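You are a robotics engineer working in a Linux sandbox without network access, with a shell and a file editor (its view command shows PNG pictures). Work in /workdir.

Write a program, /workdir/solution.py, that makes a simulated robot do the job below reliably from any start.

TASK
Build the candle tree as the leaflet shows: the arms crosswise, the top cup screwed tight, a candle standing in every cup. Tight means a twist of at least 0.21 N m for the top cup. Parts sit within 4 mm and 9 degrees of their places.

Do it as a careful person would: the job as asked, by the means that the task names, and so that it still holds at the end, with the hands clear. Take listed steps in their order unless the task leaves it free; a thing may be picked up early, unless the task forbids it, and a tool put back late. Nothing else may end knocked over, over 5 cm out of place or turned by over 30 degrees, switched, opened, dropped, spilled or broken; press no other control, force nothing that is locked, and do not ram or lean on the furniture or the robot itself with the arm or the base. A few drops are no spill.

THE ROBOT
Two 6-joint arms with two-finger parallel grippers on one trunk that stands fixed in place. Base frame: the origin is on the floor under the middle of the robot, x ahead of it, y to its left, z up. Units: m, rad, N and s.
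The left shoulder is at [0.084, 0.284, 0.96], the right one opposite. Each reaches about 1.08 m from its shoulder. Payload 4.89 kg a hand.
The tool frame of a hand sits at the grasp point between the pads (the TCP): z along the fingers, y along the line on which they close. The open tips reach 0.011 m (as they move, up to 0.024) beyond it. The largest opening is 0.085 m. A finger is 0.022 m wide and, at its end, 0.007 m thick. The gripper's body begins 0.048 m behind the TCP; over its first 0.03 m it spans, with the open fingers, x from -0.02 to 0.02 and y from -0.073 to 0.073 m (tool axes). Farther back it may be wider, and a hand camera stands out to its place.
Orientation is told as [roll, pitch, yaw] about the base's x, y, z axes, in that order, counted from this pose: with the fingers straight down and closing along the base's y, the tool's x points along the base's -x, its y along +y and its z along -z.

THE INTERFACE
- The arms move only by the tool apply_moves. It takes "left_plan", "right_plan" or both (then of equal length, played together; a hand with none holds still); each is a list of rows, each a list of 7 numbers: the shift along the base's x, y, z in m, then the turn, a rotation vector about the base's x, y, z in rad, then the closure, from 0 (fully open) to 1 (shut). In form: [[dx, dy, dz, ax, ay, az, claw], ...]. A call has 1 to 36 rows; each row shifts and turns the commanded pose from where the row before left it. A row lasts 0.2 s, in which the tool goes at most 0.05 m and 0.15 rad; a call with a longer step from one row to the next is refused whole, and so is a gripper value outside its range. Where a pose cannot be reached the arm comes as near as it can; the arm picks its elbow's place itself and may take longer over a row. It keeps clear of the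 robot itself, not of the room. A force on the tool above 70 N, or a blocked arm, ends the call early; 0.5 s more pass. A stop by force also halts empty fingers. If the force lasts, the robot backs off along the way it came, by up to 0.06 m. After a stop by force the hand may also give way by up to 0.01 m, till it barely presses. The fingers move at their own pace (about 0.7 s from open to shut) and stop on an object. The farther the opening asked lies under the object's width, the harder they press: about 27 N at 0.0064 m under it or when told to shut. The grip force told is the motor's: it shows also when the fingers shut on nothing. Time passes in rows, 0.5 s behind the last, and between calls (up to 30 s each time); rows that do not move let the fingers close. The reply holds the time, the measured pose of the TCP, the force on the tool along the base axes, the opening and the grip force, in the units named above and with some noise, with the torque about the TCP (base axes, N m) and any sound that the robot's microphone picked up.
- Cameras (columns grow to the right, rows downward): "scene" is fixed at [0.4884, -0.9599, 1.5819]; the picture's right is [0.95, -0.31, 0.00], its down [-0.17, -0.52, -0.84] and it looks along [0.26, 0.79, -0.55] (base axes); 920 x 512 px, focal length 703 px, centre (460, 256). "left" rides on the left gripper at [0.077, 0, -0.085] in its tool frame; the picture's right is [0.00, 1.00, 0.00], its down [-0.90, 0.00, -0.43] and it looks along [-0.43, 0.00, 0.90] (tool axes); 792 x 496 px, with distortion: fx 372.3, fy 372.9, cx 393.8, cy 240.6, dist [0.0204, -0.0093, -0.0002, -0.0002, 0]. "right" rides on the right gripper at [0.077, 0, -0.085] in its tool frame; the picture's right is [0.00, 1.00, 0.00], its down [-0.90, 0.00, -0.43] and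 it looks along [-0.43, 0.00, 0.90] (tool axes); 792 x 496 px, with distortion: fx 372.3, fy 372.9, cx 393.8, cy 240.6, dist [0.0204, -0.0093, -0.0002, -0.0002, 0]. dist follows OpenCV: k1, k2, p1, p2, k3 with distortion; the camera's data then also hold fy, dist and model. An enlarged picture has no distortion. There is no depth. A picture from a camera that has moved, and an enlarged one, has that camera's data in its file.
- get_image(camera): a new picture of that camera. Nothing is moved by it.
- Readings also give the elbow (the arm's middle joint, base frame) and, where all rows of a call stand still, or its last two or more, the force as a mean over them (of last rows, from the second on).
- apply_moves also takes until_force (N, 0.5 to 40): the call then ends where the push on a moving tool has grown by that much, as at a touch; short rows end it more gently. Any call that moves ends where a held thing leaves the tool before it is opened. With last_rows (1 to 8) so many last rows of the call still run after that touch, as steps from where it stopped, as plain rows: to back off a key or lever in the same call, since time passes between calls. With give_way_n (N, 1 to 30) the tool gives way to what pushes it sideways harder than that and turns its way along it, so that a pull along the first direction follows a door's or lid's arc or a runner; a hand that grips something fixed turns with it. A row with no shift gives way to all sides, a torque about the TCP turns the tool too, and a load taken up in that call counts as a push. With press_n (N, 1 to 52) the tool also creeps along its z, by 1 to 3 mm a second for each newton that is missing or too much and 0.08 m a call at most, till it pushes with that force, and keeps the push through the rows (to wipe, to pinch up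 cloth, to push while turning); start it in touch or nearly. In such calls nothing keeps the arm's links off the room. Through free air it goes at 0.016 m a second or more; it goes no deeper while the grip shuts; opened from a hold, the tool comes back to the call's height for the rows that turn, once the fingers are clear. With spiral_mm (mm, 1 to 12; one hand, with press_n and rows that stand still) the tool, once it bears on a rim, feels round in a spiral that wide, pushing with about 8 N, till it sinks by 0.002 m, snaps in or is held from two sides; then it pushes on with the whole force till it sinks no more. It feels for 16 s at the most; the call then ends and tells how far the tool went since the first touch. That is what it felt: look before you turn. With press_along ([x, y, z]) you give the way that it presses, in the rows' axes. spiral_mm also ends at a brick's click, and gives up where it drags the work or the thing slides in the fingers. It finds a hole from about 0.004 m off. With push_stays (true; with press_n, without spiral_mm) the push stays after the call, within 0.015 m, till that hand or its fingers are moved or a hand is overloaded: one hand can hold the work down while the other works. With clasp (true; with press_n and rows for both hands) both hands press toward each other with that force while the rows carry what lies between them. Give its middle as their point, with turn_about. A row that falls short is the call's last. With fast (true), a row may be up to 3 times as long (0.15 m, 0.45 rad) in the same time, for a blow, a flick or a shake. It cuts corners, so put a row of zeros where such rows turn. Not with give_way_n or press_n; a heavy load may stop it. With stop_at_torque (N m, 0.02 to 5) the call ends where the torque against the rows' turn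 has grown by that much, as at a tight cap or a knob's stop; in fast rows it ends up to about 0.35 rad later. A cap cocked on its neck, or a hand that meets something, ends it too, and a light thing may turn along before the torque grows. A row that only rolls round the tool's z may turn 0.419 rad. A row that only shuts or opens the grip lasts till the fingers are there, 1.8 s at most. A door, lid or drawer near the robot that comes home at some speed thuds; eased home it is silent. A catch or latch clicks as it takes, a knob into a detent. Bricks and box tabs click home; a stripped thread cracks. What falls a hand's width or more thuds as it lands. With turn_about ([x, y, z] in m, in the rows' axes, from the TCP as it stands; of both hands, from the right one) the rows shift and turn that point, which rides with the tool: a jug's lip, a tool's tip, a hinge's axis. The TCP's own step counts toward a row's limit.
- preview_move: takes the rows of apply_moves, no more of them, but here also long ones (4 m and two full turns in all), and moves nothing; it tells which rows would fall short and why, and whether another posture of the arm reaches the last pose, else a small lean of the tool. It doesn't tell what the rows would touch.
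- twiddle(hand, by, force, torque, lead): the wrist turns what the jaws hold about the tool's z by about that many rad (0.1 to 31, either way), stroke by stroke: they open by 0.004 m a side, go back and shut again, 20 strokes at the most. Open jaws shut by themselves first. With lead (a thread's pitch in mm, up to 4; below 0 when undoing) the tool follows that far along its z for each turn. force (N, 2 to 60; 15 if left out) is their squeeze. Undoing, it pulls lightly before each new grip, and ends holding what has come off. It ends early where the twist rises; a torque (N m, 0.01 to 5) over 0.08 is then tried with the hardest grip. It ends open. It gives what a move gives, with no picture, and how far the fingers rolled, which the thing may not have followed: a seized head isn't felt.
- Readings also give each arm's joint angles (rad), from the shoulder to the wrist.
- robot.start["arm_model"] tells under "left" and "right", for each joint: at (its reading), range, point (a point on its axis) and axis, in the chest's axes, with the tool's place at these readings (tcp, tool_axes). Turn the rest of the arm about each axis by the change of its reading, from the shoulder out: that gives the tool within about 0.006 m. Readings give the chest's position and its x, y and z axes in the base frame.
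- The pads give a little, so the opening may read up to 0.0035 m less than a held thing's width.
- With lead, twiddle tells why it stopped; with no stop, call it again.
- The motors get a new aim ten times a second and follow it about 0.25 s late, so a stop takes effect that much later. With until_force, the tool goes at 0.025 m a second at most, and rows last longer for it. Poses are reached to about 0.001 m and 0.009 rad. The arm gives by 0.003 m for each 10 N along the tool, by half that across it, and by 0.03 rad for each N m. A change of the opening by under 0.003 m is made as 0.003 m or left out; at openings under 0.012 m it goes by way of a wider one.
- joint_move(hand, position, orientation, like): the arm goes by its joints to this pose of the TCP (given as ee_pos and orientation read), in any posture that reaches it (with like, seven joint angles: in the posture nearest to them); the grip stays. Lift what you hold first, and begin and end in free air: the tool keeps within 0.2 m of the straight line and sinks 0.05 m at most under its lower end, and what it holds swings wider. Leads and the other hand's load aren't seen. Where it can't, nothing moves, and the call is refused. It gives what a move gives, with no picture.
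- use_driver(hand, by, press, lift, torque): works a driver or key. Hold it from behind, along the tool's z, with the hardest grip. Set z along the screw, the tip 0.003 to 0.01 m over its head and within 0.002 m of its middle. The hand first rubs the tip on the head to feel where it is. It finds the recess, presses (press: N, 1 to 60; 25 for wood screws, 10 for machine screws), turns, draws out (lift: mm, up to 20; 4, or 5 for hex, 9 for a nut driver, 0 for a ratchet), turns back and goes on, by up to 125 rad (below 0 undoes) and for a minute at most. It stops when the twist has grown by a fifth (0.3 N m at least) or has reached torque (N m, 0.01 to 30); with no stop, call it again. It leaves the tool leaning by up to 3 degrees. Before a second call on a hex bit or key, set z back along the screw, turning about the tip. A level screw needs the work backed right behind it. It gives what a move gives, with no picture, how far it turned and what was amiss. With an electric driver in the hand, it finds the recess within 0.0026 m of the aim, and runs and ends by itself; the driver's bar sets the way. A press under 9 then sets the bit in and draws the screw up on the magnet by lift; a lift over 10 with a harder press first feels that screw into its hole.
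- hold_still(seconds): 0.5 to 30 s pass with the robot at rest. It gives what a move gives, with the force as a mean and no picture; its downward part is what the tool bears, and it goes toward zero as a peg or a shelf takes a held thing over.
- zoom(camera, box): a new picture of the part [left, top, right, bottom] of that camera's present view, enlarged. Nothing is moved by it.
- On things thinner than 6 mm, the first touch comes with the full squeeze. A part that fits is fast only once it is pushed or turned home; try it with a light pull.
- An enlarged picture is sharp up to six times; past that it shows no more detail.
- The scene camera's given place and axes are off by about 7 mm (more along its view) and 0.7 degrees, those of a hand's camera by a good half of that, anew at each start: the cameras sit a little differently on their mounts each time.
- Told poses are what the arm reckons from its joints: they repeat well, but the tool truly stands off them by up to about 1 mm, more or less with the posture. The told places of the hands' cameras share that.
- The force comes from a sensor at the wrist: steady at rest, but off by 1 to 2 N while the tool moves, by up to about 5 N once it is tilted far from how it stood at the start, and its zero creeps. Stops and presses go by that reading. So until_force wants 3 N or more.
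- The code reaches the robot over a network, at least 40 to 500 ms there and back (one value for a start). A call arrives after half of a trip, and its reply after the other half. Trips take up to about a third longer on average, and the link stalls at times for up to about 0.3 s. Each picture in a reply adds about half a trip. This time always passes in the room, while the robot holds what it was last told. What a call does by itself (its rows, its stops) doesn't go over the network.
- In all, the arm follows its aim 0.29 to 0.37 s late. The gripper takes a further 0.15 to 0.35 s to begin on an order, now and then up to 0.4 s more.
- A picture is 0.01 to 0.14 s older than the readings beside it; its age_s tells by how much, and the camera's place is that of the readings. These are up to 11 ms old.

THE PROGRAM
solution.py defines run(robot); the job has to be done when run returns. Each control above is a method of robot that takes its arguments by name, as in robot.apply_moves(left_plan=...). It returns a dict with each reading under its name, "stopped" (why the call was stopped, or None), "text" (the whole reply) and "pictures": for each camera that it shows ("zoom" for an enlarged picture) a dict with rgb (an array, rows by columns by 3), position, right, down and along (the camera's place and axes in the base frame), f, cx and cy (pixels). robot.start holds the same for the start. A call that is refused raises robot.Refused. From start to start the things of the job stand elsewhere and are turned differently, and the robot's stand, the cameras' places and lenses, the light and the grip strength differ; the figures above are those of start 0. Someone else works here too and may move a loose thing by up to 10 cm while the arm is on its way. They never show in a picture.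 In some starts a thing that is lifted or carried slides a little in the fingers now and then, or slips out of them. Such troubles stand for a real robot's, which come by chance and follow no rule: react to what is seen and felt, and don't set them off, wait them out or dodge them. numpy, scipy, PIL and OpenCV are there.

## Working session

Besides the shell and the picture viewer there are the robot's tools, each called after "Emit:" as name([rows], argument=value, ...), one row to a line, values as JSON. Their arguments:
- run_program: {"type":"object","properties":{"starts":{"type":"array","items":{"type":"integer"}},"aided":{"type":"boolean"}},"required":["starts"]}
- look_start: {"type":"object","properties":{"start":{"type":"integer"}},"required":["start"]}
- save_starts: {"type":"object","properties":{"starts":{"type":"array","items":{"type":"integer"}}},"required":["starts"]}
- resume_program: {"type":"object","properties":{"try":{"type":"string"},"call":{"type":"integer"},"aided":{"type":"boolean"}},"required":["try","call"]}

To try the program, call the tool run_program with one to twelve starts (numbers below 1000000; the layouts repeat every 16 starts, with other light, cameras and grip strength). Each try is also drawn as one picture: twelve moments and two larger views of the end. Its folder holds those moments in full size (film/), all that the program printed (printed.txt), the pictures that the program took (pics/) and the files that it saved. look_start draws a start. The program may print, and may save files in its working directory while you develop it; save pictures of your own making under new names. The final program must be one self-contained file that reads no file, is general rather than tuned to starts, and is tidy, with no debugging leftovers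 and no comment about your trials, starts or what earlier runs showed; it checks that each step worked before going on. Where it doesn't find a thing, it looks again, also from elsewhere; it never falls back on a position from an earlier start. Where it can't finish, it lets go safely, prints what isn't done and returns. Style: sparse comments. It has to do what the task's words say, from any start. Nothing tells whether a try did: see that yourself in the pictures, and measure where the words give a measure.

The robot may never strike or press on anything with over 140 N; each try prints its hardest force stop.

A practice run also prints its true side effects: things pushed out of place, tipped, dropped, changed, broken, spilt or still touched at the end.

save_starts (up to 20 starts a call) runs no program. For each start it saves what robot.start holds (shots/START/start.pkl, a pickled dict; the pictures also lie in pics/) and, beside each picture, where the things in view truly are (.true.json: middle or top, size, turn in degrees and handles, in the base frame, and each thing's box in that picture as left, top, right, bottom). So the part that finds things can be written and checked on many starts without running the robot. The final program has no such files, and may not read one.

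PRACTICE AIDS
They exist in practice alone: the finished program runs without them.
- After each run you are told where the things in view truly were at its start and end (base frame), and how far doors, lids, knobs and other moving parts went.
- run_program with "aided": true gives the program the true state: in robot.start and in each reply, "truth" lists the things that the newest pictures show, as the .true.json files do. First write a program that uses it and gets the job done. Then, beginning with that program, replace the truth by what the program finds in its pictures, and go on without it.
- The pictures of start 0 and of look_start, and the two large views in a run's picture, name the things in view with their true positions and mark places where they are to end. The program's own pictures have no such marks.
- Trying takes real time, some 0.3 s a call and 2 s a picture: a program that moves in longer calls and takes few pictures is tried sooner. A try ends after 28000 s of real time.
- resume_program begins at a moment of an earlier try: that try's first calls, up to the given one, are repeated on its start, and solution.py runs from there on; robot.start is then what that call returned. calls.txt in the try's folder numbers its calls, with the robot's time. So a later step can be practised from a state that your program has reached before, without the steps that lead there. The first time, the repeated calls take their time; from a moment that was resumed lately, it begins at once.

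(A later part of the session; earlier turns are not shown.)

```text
    t=12.0 left apply n=9 {} p=[0.8297 0.1709 1.0303] e=[-0.3  0.9  0.3] F=[-0.4 -0.2 -0.1] M=[ 0.02 -0.04  0.02] gap=0.0853 
spare (array([0.07937044]), array([-0.06837028]))
    t=14.0 left apply n=5 {} p=[0.6992 0.1012 1.0502] e=[-0.8  1.2  0.2] F=[0.8 0.1 0. ] M=[0.   0.11 0.02] gap=0.0853 
    t=16.8 left apply n=9 {} p=[0.7971 0.1633 0.9702] e=[-1.7  1.1  0.2] F=[-1.2 -2.1  0.9] M=[ 0.26 -0.1   0.16] gap=0.0853 
    t=22.3 left apply n=22 {} p=[0.8983 0.1589 0.9699] e=[-2.2  0.1 -0.1] F=[ 0.1 -0.1  0.2] M=[0.   0.02 0.01] gap=0.0853 
    t=30.3 left apply n=35 {} p=[0.8784 0.1006 0.9697] e=[-2.1 -0.8 -0.3] F=[ 0.9  0.3 -0.2] M=[-0.05  0.13  0.  ] gap=0.0853 
    t=35.5 left apply n=20 {} p=[0.418  0.4194 1.0499] e=[-2.  -0.6 -0.1] F=[ 0.6 -0.5  0.6] M=[0.08 0.09 0.01] gap=0.0853 
spare (array([0.15576543]), array([0.11117744]))
    t=37.9 right apply n=8 {} p=[ 0.6797 -0.3596  1.0595] e=[-0.3  0.4 -0.5] F=[-1.  -1.2 -0.1] M=[ 0.17 -0.13 -0.03] gap=0.0853 
spare (array([0.09348831]), array([0.05824738]))
    t=40.1 right apply n=6 {} p=[ 0.8396 -0.3292  1.0288] e=[-0.4  0.8 -1.2] F=[ 0.   0.  -0.4] M=[-0.01 -0.02  0.  ] gap=0.0853 
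spare (array([0.05614962]), array([0.07726144]))
    t=42.7 right apply n=8 {} p=[ 0.7791 -0.0793  1.0392] e=[-0.9  0.7 -0.8] F=[-0.7 -0.5 -0.6] M=[ 0.08 -0.12  0.01] gap=0.0853 
    t=45.1 right apply n=7 {} p=[0.8086 0.0785 0.9687] e=[-0.7 -0.2 -1.3] F=[ 0.   0.6 -1.5] M=[-0.04 -0.1  -0.04] gap=0.0853 
    t=50.9 right apply n=23 {} p=[0.7756 0.0871 0.9694] e=[ 0.1 -1.2 -0.6] F=[ 0.8  0.4 -0.1] M=[-0.05  0.1   0.01] gap=0.0853 
    t=58.9 right apply n=35 {} p=[0.8063 0.0431 0.9695] e=[ 1.2 -0.7 -0.5] F=[-0.1 -0.5 -1.1] M=[ 0.09  0.   -0.02] gap=0.0853 
    t=64.7 right apply n=23 {} p=[ 0.4218 -0.4207  1.0493] e=[ 1.8 -0.7 -0.7] F=[ 0.9 -0.1 -1. ] M=[ 0.02  0.14 -0.01] gap=0.0853

start 8: the program ran to its end; ended at 61 s after 33 calls; force stops 0; side effects: none; picture: runs/011_start8/film.png
truly, at the start (base frame, m): candle tree foot middle [0.866, -0.029, 0.822], turned -26.0 degrees; birch bead middle [0.956, 0.175, 0.754], turned -138.0 degrees; long arm middle [0.67, 0.227, 0.753], turned 86.0 degrees; birch bead middle [0.937, 0.38, 0.754], turned -77.0 degrees; medium arm middle [0.708, 0.495, 0.753], turned -117.0 degrees; birch bead middle [0.867, 0.183, 0.754], turned 163.0 degrees; short arm middle [0.853, 0.375, 0.753], turned -95.0 degrees; beeswax candle middle [0.802, -0.136, 0.788], turned -90.0 degrees; beeswax candle middle [0.802, -0.192, 0.788], turned -90.0 degrees; beeswax candle middle [0.802, -0.248, 0.788], turned -90.0 degrees; beeswax candle middle [0.802, -0.304, 0.788], turned -90.0 degrees; beeswax candle middle [0.858, -0.164, 0.788], turned -90.0 degrees; beeswax candle middle [0.858, -0.22, 0.788], turned -90.0 degrees; beeswax candle middle [0.858, -0.276, 0.788], turned -90.0 degrees; top cup middle [0.649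, -0.023, 0.757], turned 23.0 degrees
truly, at the end (base frame, m): candle tree foot middle [0.866, -0.029, 0.822], turned -26.0 degrees; birch bead middle [0.956, 0.175, 0.754], turned -138.0 degrees; long arm middle [0.67, 0.227, 0.753], turned 86.0 degrees; birch bead middle [0.937, 0.38, 0.754], turned -77.0 degrees; medium arm middle [0.708, 0.495, 0.753], turned -117.0 degrees; birch bead middle [0.867, 0.183, 0.754], turned 163.0 degrees; short arm middle [0.853, 0.375, 0.753], turned -95.0 degrees; beeswax candle middle [0.802, -0.136, 0.788], turned -90.0 degrees; beeswax candle middle [0.802, -0.192, 0.788], turned -90.0 degrees; beeswax candle middle [0.802, -0.248, 0.788], turned -90.0 degrees; beeswax candle middle [0.802, -0.304, 0.788], turned -90.0 degrees; beeswax candle middle [0.858, -0.164, 0.788], turned -90.0 degrees; beeswax candle middle [0.858, -0.22, 0.788], turned -90.0 degrees; beeswax candle middle [0.858, -0.276, 0.788], turned -90.0 degrees; top cup middle [0.649, -0.023, 0.757], turned 23.0 degrees
t apply n=6 {} p=[ 0.4203 -0.4198  1.0497] e=[ 0.3  0.2 -0.3] F=[ 0.   0.1 -0.3] M=[0.   0.03 0.01] gap=0.0851 
    t=4.1 left apply n=8 {} p=[0.4195 0.4198 1.0499] e=[-0.5 -0.2 -0.1] F=[ 0.6 -0.1 -0.1] M=[0.01 0.08 0.  ] gap=0.0851 
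spare (array([0.15642755]), array([-0.28923589]))
    t=6.4 left apply n=8 {} p=[0.6798 0.4806 1.0595] e=[-0.2  0.6 -0.5] F=[-0.4 -0.1 -0.5] M=[ 0.01 -0.03 -0.02] gap=0.0851 
spare (array([0.09802965]), array([-0.21612753]))
    t=8.3 left apply n=6 {} p=[0.8397 0.4505 1.03  ] e=[-0.3  0.5  0. ] F=[-0.2  0.   0. ] M=[-0.02 -0.04  0.  ] gap=0.0851 
spare (array([0.07125634]), array([-0.20603983]))
    t=11.1 left apply n=9 {} p=[0.83   0.1702 1.0293] e=[ 0.   0.2 -0.7] F=[ 0.3  0.3 -0.2] M=[-0.05  0.04 -0.01] gap=0.0851 
spare (array([0.07969088]), array([-0.06851491]))
    t=12.8 left apply n=5 {} p=[0.6995 0.1002 1.0506] e=[-0.5  0.2  0.6] F=[-0.3  0.4  0.1] M=[-0.07 -0.03  0.  ] gap=0.0851 
    t=15.4 left apply n=9 {} p=[0.7831 0.017  0.9694] e=[-0.3 -0.  -0.6] F=[-0.3  0.6 -1.1] M=[-0.14 -0.1   0.01] gap=0.0851 
    t=20.8 left apply n=23 {} p=[0.8379 0.0193 0.9698] e=[-0.8  0.2 -0.2] F=[ 0.2  0.  -0.1] M=[-0.02  0.04  0.01] gap=0.0851 
    t=28.6 left apply n=35 {} p=[ 0.8111 -0.0316  0.9702] e=[ 0.4 -0.5  0.2] F=[ 0.   0.2 -0.1] M=[-0.04  0.01  0.  ] gap=0.0851 
    t=33.4 left apply n=20 {} p=[0.4204 0.4205 1.0492] e=[ 0.4  0.5 -0.8] F=[ 0.3  0.  -0.2] M=[0.02 0.05 0.  ] gap=0.0851 
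spare (array([0.15600612]), array([0.11092779]))
    t=35.7 right apply n=8 {} p=[ 0.68   -0.3592  1.0591] e=[ 0.   0.8 -0.9] F=[ 0.3  0.1 -0.7] M=[-0.03  0.06  0.01] gap=0.0851 
spare (array([0.09374123]), array([0.05800616]))
    t=37.7 right apply n=6 {} p=[ 0.8397 -0.3296  1.0288] e=[-0.3  0.4 -1.2] F=[-0.1 -0.4 -0.7] M=[ 0.04 -0.01 -0.01] gap=0.0851 
spare (array([0.05632028]), array([0.07691328]))
    t=40.1 right apply n=8 {} p=[ 0.7798 -0.0792  1.039 ] e=[-0.2  0.8 -1. ] F=[0.2 0.1 0. ] M=[-0.03  0.03  0.01] gap=0.0851 
    t=42.2 right apply n=7 {} p=[ 0.7801 -0.0702  0.9692] e=[-0.9  0.1 -0.8] F=[-0.9 -0.2  0.3] M=[ 0.04 -0.09 -0.01] gap=0.0851 
    t=47.6 right apply n=23 {} p=[ 0.8374 -0.0108  0.9691] e=[-0.  -1.  -0.9] F=[-0.1 -0.3 -0.1] M=[ 0.04 -0.01  0.01] gap=0.0851 
    t=55.4 right apply n=35 {} p=[ 0.8652 -0.0654  0.9687] e=[ 1.8 -2.1 -1.3] F=[ 0.   0.4 -0.2] M=[-0.07  0.01  0.  ] gap=0.0851 
    t=60.5 right apply n=21 {} p=[ 0.421  -0.4223  1.0489] e=[ 1.  -2.3 -1.1] F=[ 0.   0.6 -0.2] M=[-0.09  0.01 -0.01] gap=0.0851

start 9: the program ran to its end; ended at 61 s after 33 calls; force stops 0; side effects: none; picture: runs/011_start9/film.png
truly, at the start (base frame, m): candle tree foot middle [0.736, 0.09, 0.822], turned 96.0 degrees; birch bead middle [0.819, 0.569, 0.754], turned -27.0 degrees; long arm middle [0.685, 0.443, 0.753], turned -90.0 degrees; birch bead middle [1.008, 0.475, 0.754], turned 138.0 degrees; medium arm middle [0.733, 0.431, 0.753], turned -90.0 degrees; birch bead middle [0.777, 0.218, 0.754], turned -170.0 degrees; short arm middle [0.856, 0.388, 0.753], turned -133.0 degrees; beeswax candle middle [0.802, -0.036, 0.788], turned -90.0 degrees; beeswax candle middle [0.802, -0.092, 0.788], turned -90.0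 degrees; beeswax candle middle [0.802, -0.148, 0.788], turned -90.0 degrees; beeswax candle middle [0.802, -0.204, 0.788], turned -90.0 degrees; beeswax candle middle [0.858, -0.064, 0.788], turned -90.0 degrees; beeswax candle middle [0.858, -0.12, 0.788], turned -90.0 degrees; beeswax candle middle [0.858, -0.176, 0.788], turned -90.0 degrees; top cup middle [0.84, -0.316, 0.757], turned -47.0 degrees
truly, at the end (base frame, m): candle tree foot middle [0.736, 0.09, 0.822], turned 96.0 degrees; birch bead middle [0.819, 0.569, 0.754], turned -27.0 degrees; long arm middle [0.685, 0.443, 0.753], turned -90.0 degrees; birch bead middle [1.008, 0.475, 0.754], turned 138.0 degrees; medium arm middle [0.733, 0.431, 0.753], turned -90.0 degrees; birch bead middle [0.777, 0.218, 0.754], turned -170.0 degrees; short arm middle [0.856, 0.388, 0.753], turned -133.0 degrees; beeswax candle middle [0.802, -0.036, 0.788], turned -90.0 degrees; beeswax candle middle [0.802, -0.092, 0.788], turned -90.0 degrees; beeswax candle middle [0.802, -0.148, 0.788], turned -90.0 degrees; beeswax candle middle [0.802, -0.204, 0.788], turned -90.0 degrees; beeswax candle middle [0.858, -0.064, 0.788], turned -90.0 degrees; beeswax candle middle [0.858, -0.12, 0.788], turned -90.0 degrees; beeswax candle middle [0.858, -0.176, 0.788], turned -90.0 degrees; top cup middle [0.84, -0.316, 0.757], turned -47.0 degrees
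    t=1.5 right apply n=4 {} p=[ 0.4194 -0.4191  1.0498] e=[-0.6  0.9 -0.2] F=[ 0.  -0.5 -0.1] M=[ 0.08  0.   -0.02] gap=0.0853 
    t=3.0 left apply n=4 {} p=[0.4194 0.4199 1.0495] e=[-0.6 -0.1 -0.5] F=[ 0.1 -0.1  0. ] M=[0.02 0.05 0.01] gap=0.0853 
spare (array([0.15639594]), array([-0.28919202]))
    t=5.2 left apply n=8 {} p=[0.6797 0.4808 1.0595] e=[-0.3  0.8 -0.5] F=[-1.2  0.7 -0.5] M=[-0.1  -0.15  0.01] gap=0.0853 
spare (array([0.09798002]), array([-0.21609884]))
    t=7.2 left apply n=6 {} p=[0.84   0.4505 1.0294] e=[ 0.   0.5 -0.6] F=[-0.2  0.  -0.3] M=[ 0.   -0.03  0.  ] gap=0.0853 
spare (array([0.07120898]), array([-0.20605801]))
    t=9.9 left apply n=9 {} p=[0.8296 0.1702 1.0294] e=[-0.4  0.2 -0.6] F=[0.2 0.2 0.3] M=[ 0.    0.02 -0.01] gap=0.0853 
spare (array([0.07965765]), array([-0.06855137]))
    t=11.7 left apply n=5 {} p=[0.6995 0.1    1.05  ] e=[-0.5  0.   0. ] F=[-0.5  0.7 -0.4] M=[-0.1  -0.04 -0.01] gap=0.0853 
    t=14.3 left apply n=9 {} p=[0.6512 0.1316 0.9699] e=[ 0.1  0.1 -0.1] F=[ 1.2 -1.3  0.7] M=[0.23 0.19 0.05] gap=0.0853 
    t=19.6 left apply n=22 {} p=[0.7513 0.1166 0.9692] e=[-0.4  0.5 -0.8] F=[-0.3  0.3 -0.3] M=[-0.04 -0.05  0.  ] gap=0.0853 
    t=27.4 left apply n=35 {} p=[0.7245 0.0629 0.9696] e=[-0.6  1.4 -0.4] F=[-0.1  0.3 -0.3] M=[-0.05 -0.01  0.02] gap=0.0853 
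    t=32.4 left apply n=20 {} p=[0.418  0.4205 1.0493] e=[-2.   0.5 -0.7] F=[-0.1 -0.1 -0.2] M=[ 0.03 -0.02 -0.01] gap=0.0853 
spare (array([0.15597473]), array([0.11091078]))
    t=34.7 right apply n=8 {} p=[ 0.6799 -0.3592  1.0592] e=[-0.1  0.8 -0.8] F=[ 0.2  0.2 -0.1] M=[-0.03  0.03 -0.01] gap=0.0853 
spare (array([0.09369176]), array([0.05799845]))
    t=36.7 right apply n=6 {} p=[ 0.8402 -0.3289  1.0296] e=[ 0.2  1.1 -0.4] F=[-0.1 -0.1 -0.5] M=[ 0.   -0.02  0.  ] gap=0.0853 
spare (array([0.05627983]), array([0.07694753]))
    t=39.2 right apply n=8 {} p=[ 0.779  -0.0797  1.0392] e=[-1.   0.3 -0.8] F=[ 0.4 -0.4 -0.2] M=[0.07 0.04 0.01] gap=0.0853 
    t=41.6 right apply n=7 {} p=[0.6596 0.033  0.9693] e=[-1.  -0.1 -0.7] F=[ 0.3 -0.4 -0.7] M=[ 0.07 -0.03  0.07] gap=0.0853 
    t=47.0 right apply n=23 {} p=[0.7197 0.1166 0.9692] e=[-0.1  0.7 -0.8] F=[0.1 0.1 0.3] M=[0.   0.01 0.  ] gap=0.0853 
    t=54.8 right apply n=35 {} p=[0.757  0.0694 0.9691] e=[ 0.6  2.1 -0.9] F=[ 0.  -0.1 -0.4] M=[-0.01  0.   -0.01] gap=0.0853 
    t=60.7 right apply n=24 {} p=[ 0.4205 -0.4172  1.0498] e=[ 0.5  2.8 -0.2] F=[ 0.6  0.6 -0.3] M=[-0.08  0.05 -0.03] gap=0.0853

start 10: the program ran to its end; ended at 73 s after 33 calls; force stops 0; side effects: none; picture: runs/011_start10/film.png
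truly, at the start (base frame, m): candle tree foot middle [0.892, -0.02, 0.822], turned -126.0 degrees; birch bead middle [0.831, 0.15, 0.754], turned -160.0 degrees; long arm middle [0.653, 0.033, 0.753], turned -113.0 degrees; birch bead middle [0.922, 0.313, 0.754], turned -156.0 degrees; medium arm middle [0.687, 0.319, 0.753], turned 126.0 degrees; birch bead middle [0.756, -0.117, 0.754], turned 172.0 degrees; short arm middle [0.888, 0.212, 0.753], turned -172.0 degrees; beeswax candle middle [0.802, -0.236, 0.788], turned -90.0 degrees; beeswax candle middle [0.802, -0.292, 0.788], turned -90.0 degrees; beeswax candle middle [0.802, -0.348, 0.788], turned -90.0 degrees; beeswax candle middle [0.802, -0.404, 0.788], turned -90.0 degrees; beeswax candle middle [0.858, -0.264, 0.788], turned -90.0 degrees; beeswax candle middle [0.858, -0.32, 0.788], turned -90.0 degrees; beeswax candle middle [0.858, -0.376, 0.788], turned -90.0 degrees; top cup middle [0.852, -0.166, 0.757], turned -157.0 degrees
truly, at the end (base frame, m): candle tree foot middle [0.892, -0.02, 0.822], turned -126.0 degrees; birch bead middle [0.831, 0.15, 0.754], turned -160.0 degrees; long arm middle [0.653, 0.033, 0.753], turned -113.0 degrees; birch bead middle [0.922, 0.313, 0.754], turned -156.0 degrees; medium arm middle [0.687, 0.319, 0.753], turned 126.0 degrees; birch bead middle [0.756, -0.117, 0.754], turned 172.0 degrees; short arm middle [0.888, 0.212, 0.753], turned -172.0 degrees; beeswax candle middle [0.802, -0.236, 0.788], turned -90.0 degrees; beeswax candle middle [0.802, -0.292, 0.788], turned -90.0 degrees; beeswax candle middle [0.802, -0.348, 0.788], turned -90.0 degrees; beeswax candle middle [0.802, -0.404, 0.788], turned -90.0 degrees; beeswax candle middle [0.858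, -0.264, 0.788], turned -90.0 degrees; beeswax candle middle [0.858, -0.32, 0.788], turned -90.0 degrees; beeswax candle middle [0.858, -0.376, 0.788], turned -90.0 degrees; top cup middle [0.852, -0.166, 0.757], turned -157.0 degrees
.9 right apply n=5 {} p=[ 0.42   -0.4202  1.0504] e=[ 0.  -0.2  0.4] F=[0.3 0.3 0.2] M=[-0.07  0.05 -0.01] gap=0.0851 
    t=4.3 left apply n=7 {} p=[0.4201 0.4194 1.0499] e=[ 0.1 -0.6 -0.1] F=[-0.2  0.3  0.5] M=[-0.03 -0.04  0.  ] gap=0.0851 
spare (array([0.15633988]), array([-0.28895918]))
    t=7.0 left apply n=8 {} p=[0.6799 0.4798 1.0597] e=[-0.1 -0.2 -0.3] F=[0.  0.9 0.4] M=[-0.1   0.01  0.03] gap=0.0851 
spare (array([0.0978844]), array([-0.21591131]))
    t=9.7 left apply n=6 {} p=[0.8398 0.4495 1.0298] e=[-0.2 -0.5 -0.2] F=[-0.1  0.6  0. ] M=[-0.08 -0.03 -0.02] gap=0.0851 
spare (array([0.07108573]), array([-0.20596744]))
    t=13.1 left apply n=9 {} p=[0.8301 0.1694 1.0293] e=[ 0.1 -0.6 -0.7] F=[ 0.3  0.6 -0.6] M=[-0.08  0.03  0.  ] gap=0.0851 
spare (array([0.07955146]), array([-0.06849726]))
    t=15.7 left apply n=5 {} p=[0.6997 0.1    1.0495] e=[-0.3  0.  -0.5] F=[ 0.5  0.8 -0.4] M=[-0.08  0.1   0.02] gap=0.0851 
    t=18.9 left apply n=8 {} p=[0.808  0.0241 0.9698] e=[-0.5 -0.1 -0.2] F=[1.1 0.2 0.8] M=[ 0.    0.15 -0.02] gap=0.0851 
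    t=25.1 left apply n=23 {} p=[0.8462 0.0377 0.97  ] e=[0.5 1.4 0. ] F=[-0.7  0.4 -0.1] M=[-0.05 -0.08  0.01] gap=0.0851 
    t=33.7 left apply n=35 {} p=[ 0.8185 -0.0136  0.9701] e=[-0.9 -0.2  0.1] F=[0.5 0.9 0.5] M=[-0.11  0.08  0.01] gap=0.0851 
    t=39.8 left apply n=20 {} p=[0.4183 0.4207 1.0494] e=[-1.7  0.7 -0.6] F=[ 0.2  0.9 -0.3] M=[-0.11  0.02  0.02] gap=0.0851 
spare (array([0.15591981]), array([0.11102711]))
    t=42.4 right apply n=8 {} p=[ 0.6801 -0.3597  1.0591] e=[ 0.1  0.3 -0.9] F=[-0.5  0.3  0.1] M=[-0.06 -0.09  0.  ] gap=0.0851 
spare (array([0.09360357]), array([0.05811521]))
    t=45.2 right apply n=6 {} p=[ 0.8392 -0.3299  1.0297] e=[-0.8  0.1 -0.3] F=[-0.5  0.5  0.1] M=[-0.08 -0.08 -0.02] gap=0.0851 
spare (array([0.05623806]), array([0.07713872]))
    t=48.4 right apply n=8 {} p=[ 0.7795 -0.08    1.0391] e=[-0.5  0.  -0.9] F=[-0.5  0.1  0.1] M=[-0.03 -0.08 -0.02] gap=0.0851 
    t=51.4 right apply n=7 {} p=[ 0.806  -0.0611  0.9694] e=[-0.8 -0.2 -0.6] F=[-1.1  0.2  0.9] M=[-0.03 -0.08 -0.08] gap=0.0851 
    t=57.6 right apply n=23 {} p=[ 0.8369 -0.0149  0.9693] e=[-0.  -0.3 -0.7] F=[-0.4  0.6  0.1] M=[-0.09 -0.06 -0.02] gap=0.0851 
    t=66.2 right apply n=35 {} p=[ 0.8613 -0.0653  0.9694] e=[-0.5  1.1 -0.6] F=[ 0.   0.3 -0.1] M=[-0.05 -0.01 -0.02] gap=0.0851 
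    t=72.5 right apply n=21 {} p=[ 0.4194 -0.4196  1.0494] e=[-0.6  0.4 -0.6] F=[0.6 0.9 0.2] M=[-0.12  0.07 -0.02] gap=0.0851

start 11: the program ran to its end; ended at 68 s after 33 calls; force stops 0; side effects: none; picture: runs/011_start11/film.png
truly, at the start (base frame, m): candle tree foot middle [0.798, -0.007, 0.822], turned 58.0 degrees; birch bead middle [0.926, 0.414, 0.754], turned 73.0 degrees; long arm middle [0.67, 0.25, 0.753], turned -90.0 degrees; birch bead middle [0.617, 0.161, 0.754], turned -10.0 degrees; medium arm middle [0.77, 0.424, 0.753], turned -90.0 degrees; birch bead middle [0.664, 0.042, 0.754], turned -81.0 degrees; short arm middle [0.909, 0.271, 0.753], turned -98.0 degrees; beeswax candle middle [0.802, -0.236, 0.788], turned -90.0 degrees; beeswax candle middle [0.802, -0.292, 0.788], turned -90.0 degrees; beeswax candle middle [0.802, -0.348, 0.788], turned -90.0 degrees; beeswax candle middle [0.802, -0.404, 0.788], turned -90.0 degrees; beeswax candle middle [0.858, -0.264, 0.788], turned -90.0 degrees; beeswax candle middle [0.858, -0.32, 0.788], turned -90.0 degrees; beeswax candle middle [0.858, -0.376, 0.788], turned -90.0 degrees; top cup middle [0.689, -0.402, 0.757], turned -108.0 degrees
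truly, at the end (base frame, m): candle tree foot middle [0.798, -0.007, 0.822], turned 58.0 degrees; birch bead middle [0.926, 0.414, 0.754], turned 73.0 degrees; long arm middle [0.67, 0.25, 0.753], turned -90.0 degrees; birch bead middle [0.617, 0.161, 0.754], turned -10.0 degrees; medium arm middle [0.77, 0.424, 0.753], turned -90.0 degrees; birch bead middle [0.664, 0.042, 0.754], turned -81.0 degrees; short arm middle [0.909, 0.271, 0.753], turned -98.0 degrees; beeswax candle middle [0.802, -0.236, 0.788], turned -90.0 degrees; beeswax candle middle [0.802, -0.292, 0.788], turned -90.0 degrees; beeswax candle middle [0.802, -0.348, 0.788], turned -90.0 degrees; beeswax candle middle [0.802, -0.404, 0.788], turned -90.0 degrees; beeswax candle middle [0.858, -0.264, 0.788], turned -90.0 degrees; beeswax candle middle [0.858, -0.32, 0.788], turned -90.0 degrees; beeswax candle middle [0.858, -0.376, 0.788], turned -90.0 degrees; top cup middle [0.689, -0.402, 0.757], turned -108.0 degrees
 right apply n=7 {} p=[ 0.4202 -0.42    1.0493] e=[ 0.2  0.  -0.7] F=[-0.6 -0.2  1. ] M=[ 0.01 -0.09 -0.03] gap=0.0851 
    t=4.5 left apply n=7 {} p=[0.4196 0.42   1.0494] e=[-0.4  0.  -0.6] F=[-0.1  0.4  0. ] M=[-0.04 -0.02  0.  ] gap=0.0851 
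spare (array([0.15631025]), array([-0.28914817]))
    t=6.9 left apply n=8 {} p=[0.6787 0.4804 1.0592] e=[-1.3  0.4 -0.8] F=[-0.7 -0.2  0.7] M=[ 0.04 -0.13 -0.01] gap=0.0851 
spare (array([0.09788806]), array([-0.21607015]))
    t=9.4 left apply n=6 {} p=[0.8395 0.4494 1.0301] e=[-0.5 -0.6  0.1] F=[-0.3  0.1 -0.1] M=[-0.02 -0.05  0.  ] gap=0.0851 
spare (array([0.07112082]), array([-0.2060762]))
    t=12.4 left apply n=9 {} p=[0.8296 0.1698 1.0295] e=[-0.4 -0.2 -0.5] F=[0.3 0.7 0.3] M=[-0.09  0.06 -0.02] gap=0.0851 
spare (array([0.07957728]), array([-0.06858782]))
    t=14.7 left apply n=5 {} p=[0.6996 0.1005 1.0505] e=[-0.4  0.5  0.5] F=[-1.1  0.1  0.2] M=[ 0.01 -0.17 -0.01] gap=0.0851 
    t=17.7 left apply n=9 {} p=[0.7153 0.0403 0.97  ] e=[-0.9 -0.   0. ] F=[ 0.9  1.4 -1. ] M=[-0.23  0.05 -0.09] gap=0.0851 
    t=23.3 left apply n=22 {} p=[0.8142 0.0176 0.9701] e=[-1.3 -0.4  0.1] F=[0.1 0.3 0.1] M=[-0.03  0.    0.  ] gap=0.0851 
    t=31.6 left apply n=35 {} p=[ 0.784  -0.034   0.9696] e=[-1.1  0.6 -0.4] F=[0.1 0.9 0.1] M=[-0.11  0.02  0.  ] gap=0.0851 
    t=37.4 left apply n=20 {} p=[0.4174 0.4198 1.0498] e=[-2.6 -0.2 -0.2] F=[ 0.   0.1 -0.4] M=[ 0.   -0.01  0.  ] gap=0.0851 
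spare (array([0.1558892]), array([0.11089378]))
    t=39.8 right apply n=8 {} p=[ 0.6799 -0.3597  1.0593] e=[-0.1  0.3 -0.7] F=[-1.1 -0.7  0.4] M=[ 0.06 -0.16 -0.05] gap=0.0851 
spare (array([0.09360023]), array([0.05799075]))
    t=42.3 right apply n=6 {} p=[ 0.8404 -0.3297  1.0293] e=[ 0.4  0.3 -0.7] F=[-1.3 -0.4  0.6] M=[ 0.04 -0.19 -0.02] gap=0.0851 
spare (array([0.05619682]), array([0.07698177]))
    t=45.1 right apply n=8 {} p=[ 0.7795 -0.0799  1.0391] e=[-0.5  0.1 -0.9] F=[-0.2 -1.3  0.9] M=[ 0.19 -0.03 -0.02] gap=0.0851 
    t=47.8 right apply n=7 {} p=[ 0.7156 -0.0527  0.9692] e=[ 0.1  0.5 -0.8] F=[0.8 0.2 0.4] M=[-0.04  0.12  0.03] gap=0.0851 
    t=53.6 right apply n=23 {} p=[0.786  0.0216 0.969 ] e=[ 0.5  0.8 -1. ] F=[-0.5 -0.9  1.4] M=[ 0.12 -0.1  -0.03] gap=0.0851 
    t=61.9 right apply n=35 {} p=[ 0.8164 -0.0325  0.9689] e=[ 1.2 -0.3 -1.1] F=[-0.8  0.7  0.4] M=[-0.11 -0.1  -0.01] gap=0.0851 
    t=67.9 right apply n=22 {} p=[ 0.4211 -0.4208  1.0487] e=[ 1.1 -0.8 -1.3] F=[-0.1 -0.2  0. ] M=[ 0.02 -0.02 -0.02] gap=0.0851
```

```bash
cd /workdir; ls runs; ls runs/011*/ runs/011*/pics
```

```text
002_start0
003_start0
004_start4
005_start4
006_start4
007_start14
008_start14
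009_start14
010_start14
011_start0
011_start1
011_start10
011_start11
011_start2
011_start3
011_start4
011_start5
011_start6
011_start7
011_start8
011_start9
runs/011_start0/:
calls.txt
film
film.png
pics
printed.txt
solution.py
truth.json

runs/011_start0/pics:
000_left.json
000_left.png
000_right.json
000_right.png
000_scene.json
000_scene.png
005_left.json
005_left.png
007_left.json
007_left.png
009_left.json
009_left.png
012_left.json
012_left.png
014_left.json
014_left.png
017_left.json
017_left.png
020_left.json
020_left.png
021_zoom.json
021_zoom.png
025_right.json
025_right.png
027_right.json
027_right.png
029_right.json
029_right.png
032_right.json
032_right.png
035_right.json
035_right.png
038_right.json
038_right.png
039_zoom.json
039_zoom.png
042_scene.json
042_scene.png

runs/011_start1/:
calls.txt
film
film.png
pics
printed.txt
solution.py
truth.json

runs/011_start1/pics:
000_left.json
000_left.png
000_right.json
000_right.png
000_scene.json
000_scene.png
005_left.json
005_left.png
007_left.json
007_left.png
009_left.json
009_left.png
012_left.json
012_left.png
014_left.json
014_left.png
017_left.json
017_left.png
020_left.json
020_left.png
021_zoom.json
021_zoom.png
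025_right.json
025_right.png
027_right.json
027_right.png
029_right.json
029_right.png
032_right.json
032_right.png
035_right.json
035_right.png
038_right.json
038_right.png
039_zoom.json
039_zoom.png
042_scene.json
042_scene.png

runs/011_start10/:
calls.txt
film
film.png
pics
printed.txt
solution.py
truth.json

runs/011_start10/pics:
000_left.json
000_left.png
000_right.json
000_right.png
000_scene.json
000_scene.png
005_left.json
005_left.png
007_left.json
007_left.png
010_left.json
010_left.png
012_left.json
012_left.png
015_left.json
015_left.png
018_left.json
018_left.png
021_left.json
021_left.png
022_zoom.json
022_zoom.png
026_right.json
026_right.png
029_right.json
029_right.png
031_right.json
031_right.png
034_right.json
034_right.png
037_right.json
037_right.png
040_right.json
040_right.png
041_zoom.json
041_zoom.png
044_scene.json
044_scene.png

runs/011_start11/:
calls.txt
film
film.png
pics
printed.txt
solution.py
truth.json

runs/011_start11/pics:
000_left.json
000_left.png
000_right.json
000_right.png
000_scene.json
000_scene.png
005_left.json
005_left.png
007_left.json
007_left.png
010_left.json
010_left.png
012_left.json
012_left.png
015_left.json
015_left.png
018_left.json
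018_left.png
021_left.json
021_left.png
022_zoom.json
022_zoom.png
026_right.json
026_right.png
028_right.json
028_right.png
031_right.json
031_right.png
034_right.json
034_right.png
037_right.json
037_right.png
040_right.json
040_right.png
041_zoom.json
041_zoom.png
044_scene.json
044_scene.png

runs/011_start2/:
calls.txt
film
film.png
pics
printed.txt
solution.py
truth.json

runs/011_start2/pics:
000_left.json
000_left.png
000_right.json
000_right.png
000_scene.json
000_scene.png
005_left.json
005_left.png
007_left.json
007_left.png
010_left.json
010_left.png
012_left.json
012_left.png
015_left.json
015_left.png
018_left.json
018_left.png
021_left.json
021_left.png
022_zoom.json
022_zoom.png
026_right.json
026_right.png
029_right.json
029_right.png
031_right.json
031_right.png
034_right.json
034_right.png
037_right.json
037_right.png
040_right.json
040_right.png
041_zoom.json
041_zoom.png
044_scene.json
044_scene.png

runs/011_start3/:
calls.txt
film
film.png
pics
printed.txt
solution.py
truth.json

runs/011_start3/pics:
000_left.json
000_left.png
000_right.json
000_right.png
000_scene.json
000_scene.png
005_left.json
005_left.png
007_left.json
007_left.png
010_left.json
010_left.png
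012_left.json
012_left.png
015_left.json
015_left.png
018_left.json
018_left.png
021_left.json
021_left.png
022_zoom.json
022_zoom.png
026_right.json
026_right.png
029_right.json
029_right.png
031_right.json
031_right.png
034_right.json
034_right.png
037_right.json
037_right.png
040_right.json
040_right.png
041_zoom.json
041_zoom.png
044_scene.json
044_scene.png

runs/011_start4/:
calls.txt
film
film.png
pics
printed.txt
solution.py
truth.json

runs/011_start4/pics:
000_left.json
000_left.png
000_right.json
000_right.png
000_scene.json
000_scene.png
005_left.json
005_left.png
007_left.json
007_left.png
009_left.json
009_left.png
012_left.json
012_left.png
014_left.json
014_left.png
017_left.json
017_left.png
020_left.json
020_left.png
021_zoom.json
021_zoom.png
025_right.json
025_right.png
027_right.json
027_right.png
030_right.json
030_right.png
032_right.json
032_right.png
035_right.json
035_right.png
038_right.json
038_right.png
039_zoom.json
039_zoom.png
042_scene.json
042_scene.png

runs/011_start5/:
calls.txt
film
film.png
pics
printed.txt
solution.py
truth.json

runs/011_start5/pics:
000_left.json
000_left.png
000_right.json
000_right.png
000_scene.json
000_scene.png
005_left.json
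005_left.png
007_left.json
007_left.png
010_left.json
010_left.png
012_left.json
012_left.png
015_left.json
015_left.png
018_left.json
018_left.png
021_left.json
021_left.png
022_zoom.json
022_zoom.png
026_right.json
026_right.png
029_right.json
029_right.png
031_right.json
031_right.png
034_right.json
034_right.png
037_right.json
037_right.png
040_right.json
040_right.png
041_zoom.json
041_zoom.png
044_scene.json
044_scene.png

runs/011_start6/:
calls.txt
film
film.png
pics
printed.txt
solution.py
truth.json

runs/011_start6/pics:
000_left.json
000_left.png
000_right.json
000_right.png
000_scene.json
000_scene.png
005_left.json
005_left.png
007_left.json
007_left.png
010_left.json
010_left.png
012_left.json
012_left.png
015_left.json
015_left.png
018_left.json
018_left.png
021_left.json
021_left.png
022_zoom.json
022_zoom.png
026_right.json
026_right.png
029_right.json
029_right.png
031_right.json
031_right.png
034_right.json
034_right.png
037_right.json
037_right.png
040_right.json
040_right.png
041_zoom.json
041_zoom.png
044_scene.json
044_scene.png

runs/011_start7/:
calls.txt
film
film.png
pics
printed.txt
solution.py
truth.json

runs/011_start7/pics:
000_left.json
000_left.png
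000_right.json
000_right.png
000_scene.json
000_scene.png
005_left.json
005_left.png
007_left.json
007_left.png
010_left.json
010_left.png
012_left.json
012_left.png
014_left.json
014_left.png
018_left.json
018_left.png
021_left.json
021_left.png
022_zoom.json
022_zoom.png
026_right.json
026_right.png
028_right.json
028_right.png
031_right.json
031_right.png
033_right.json
033_right.png
036_right.json
036_right.png
039_right.json
039_right.png
040_zoom.json
040_zoom.png
043_scene.json
043_scene.png

runs/011_start8/:
calls.txt
film
film.png
pics
printed.txt
solution.py
truth.json

runs/011_start8/pics:
000_left.json
000_left.png
000_right.json
000_right.png
000_scene.json
000_scene.png
005_left.json
005_left.png
007_left.json
007_left.png
009_left.json
009_left.png
012_left.json
012_left.png
014_left.json
014_left.png
017_left.json
017_left.png
020_left.json
020_left.png
021_zoom.json
021_zoom.png
025_right.json
025_right.png
027_right.json
027_right.png
029_right.json
029_right.png
032_right.json
032_right.png
035_right.json
035_right.png
038_right.json
038_right.png
039_zoom.json
039_zoom.png
042_scene.json
042_scene.png

runs/011_start9/:
calls.txt
film
film.png
pics
printed.txt
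solution.py
truth.json

runs/011_start9/pics:
000_left.json
000_left.png
000_right.json
000_right.png
000_scene.json
000_scene.png
005_left.json
005_left.png
007_left.json
007_left.png
009_left.json
009_left.png
012_left.json
012_left.png
014_left.json
014_left.png
017_left.json
017_left.png
020_left.json
020_left.png
021_zoom.json
021_zoom.png
025_right.json
025_right.png
027_right.json
027_right.png
029_right.json
029_right.png
032_right.json
032_right.png
035_right.json
035_right.png
038_right.json
038_right.png
039_zoom.json
039_zoom.png
042_scene.json
042_scene.png
```

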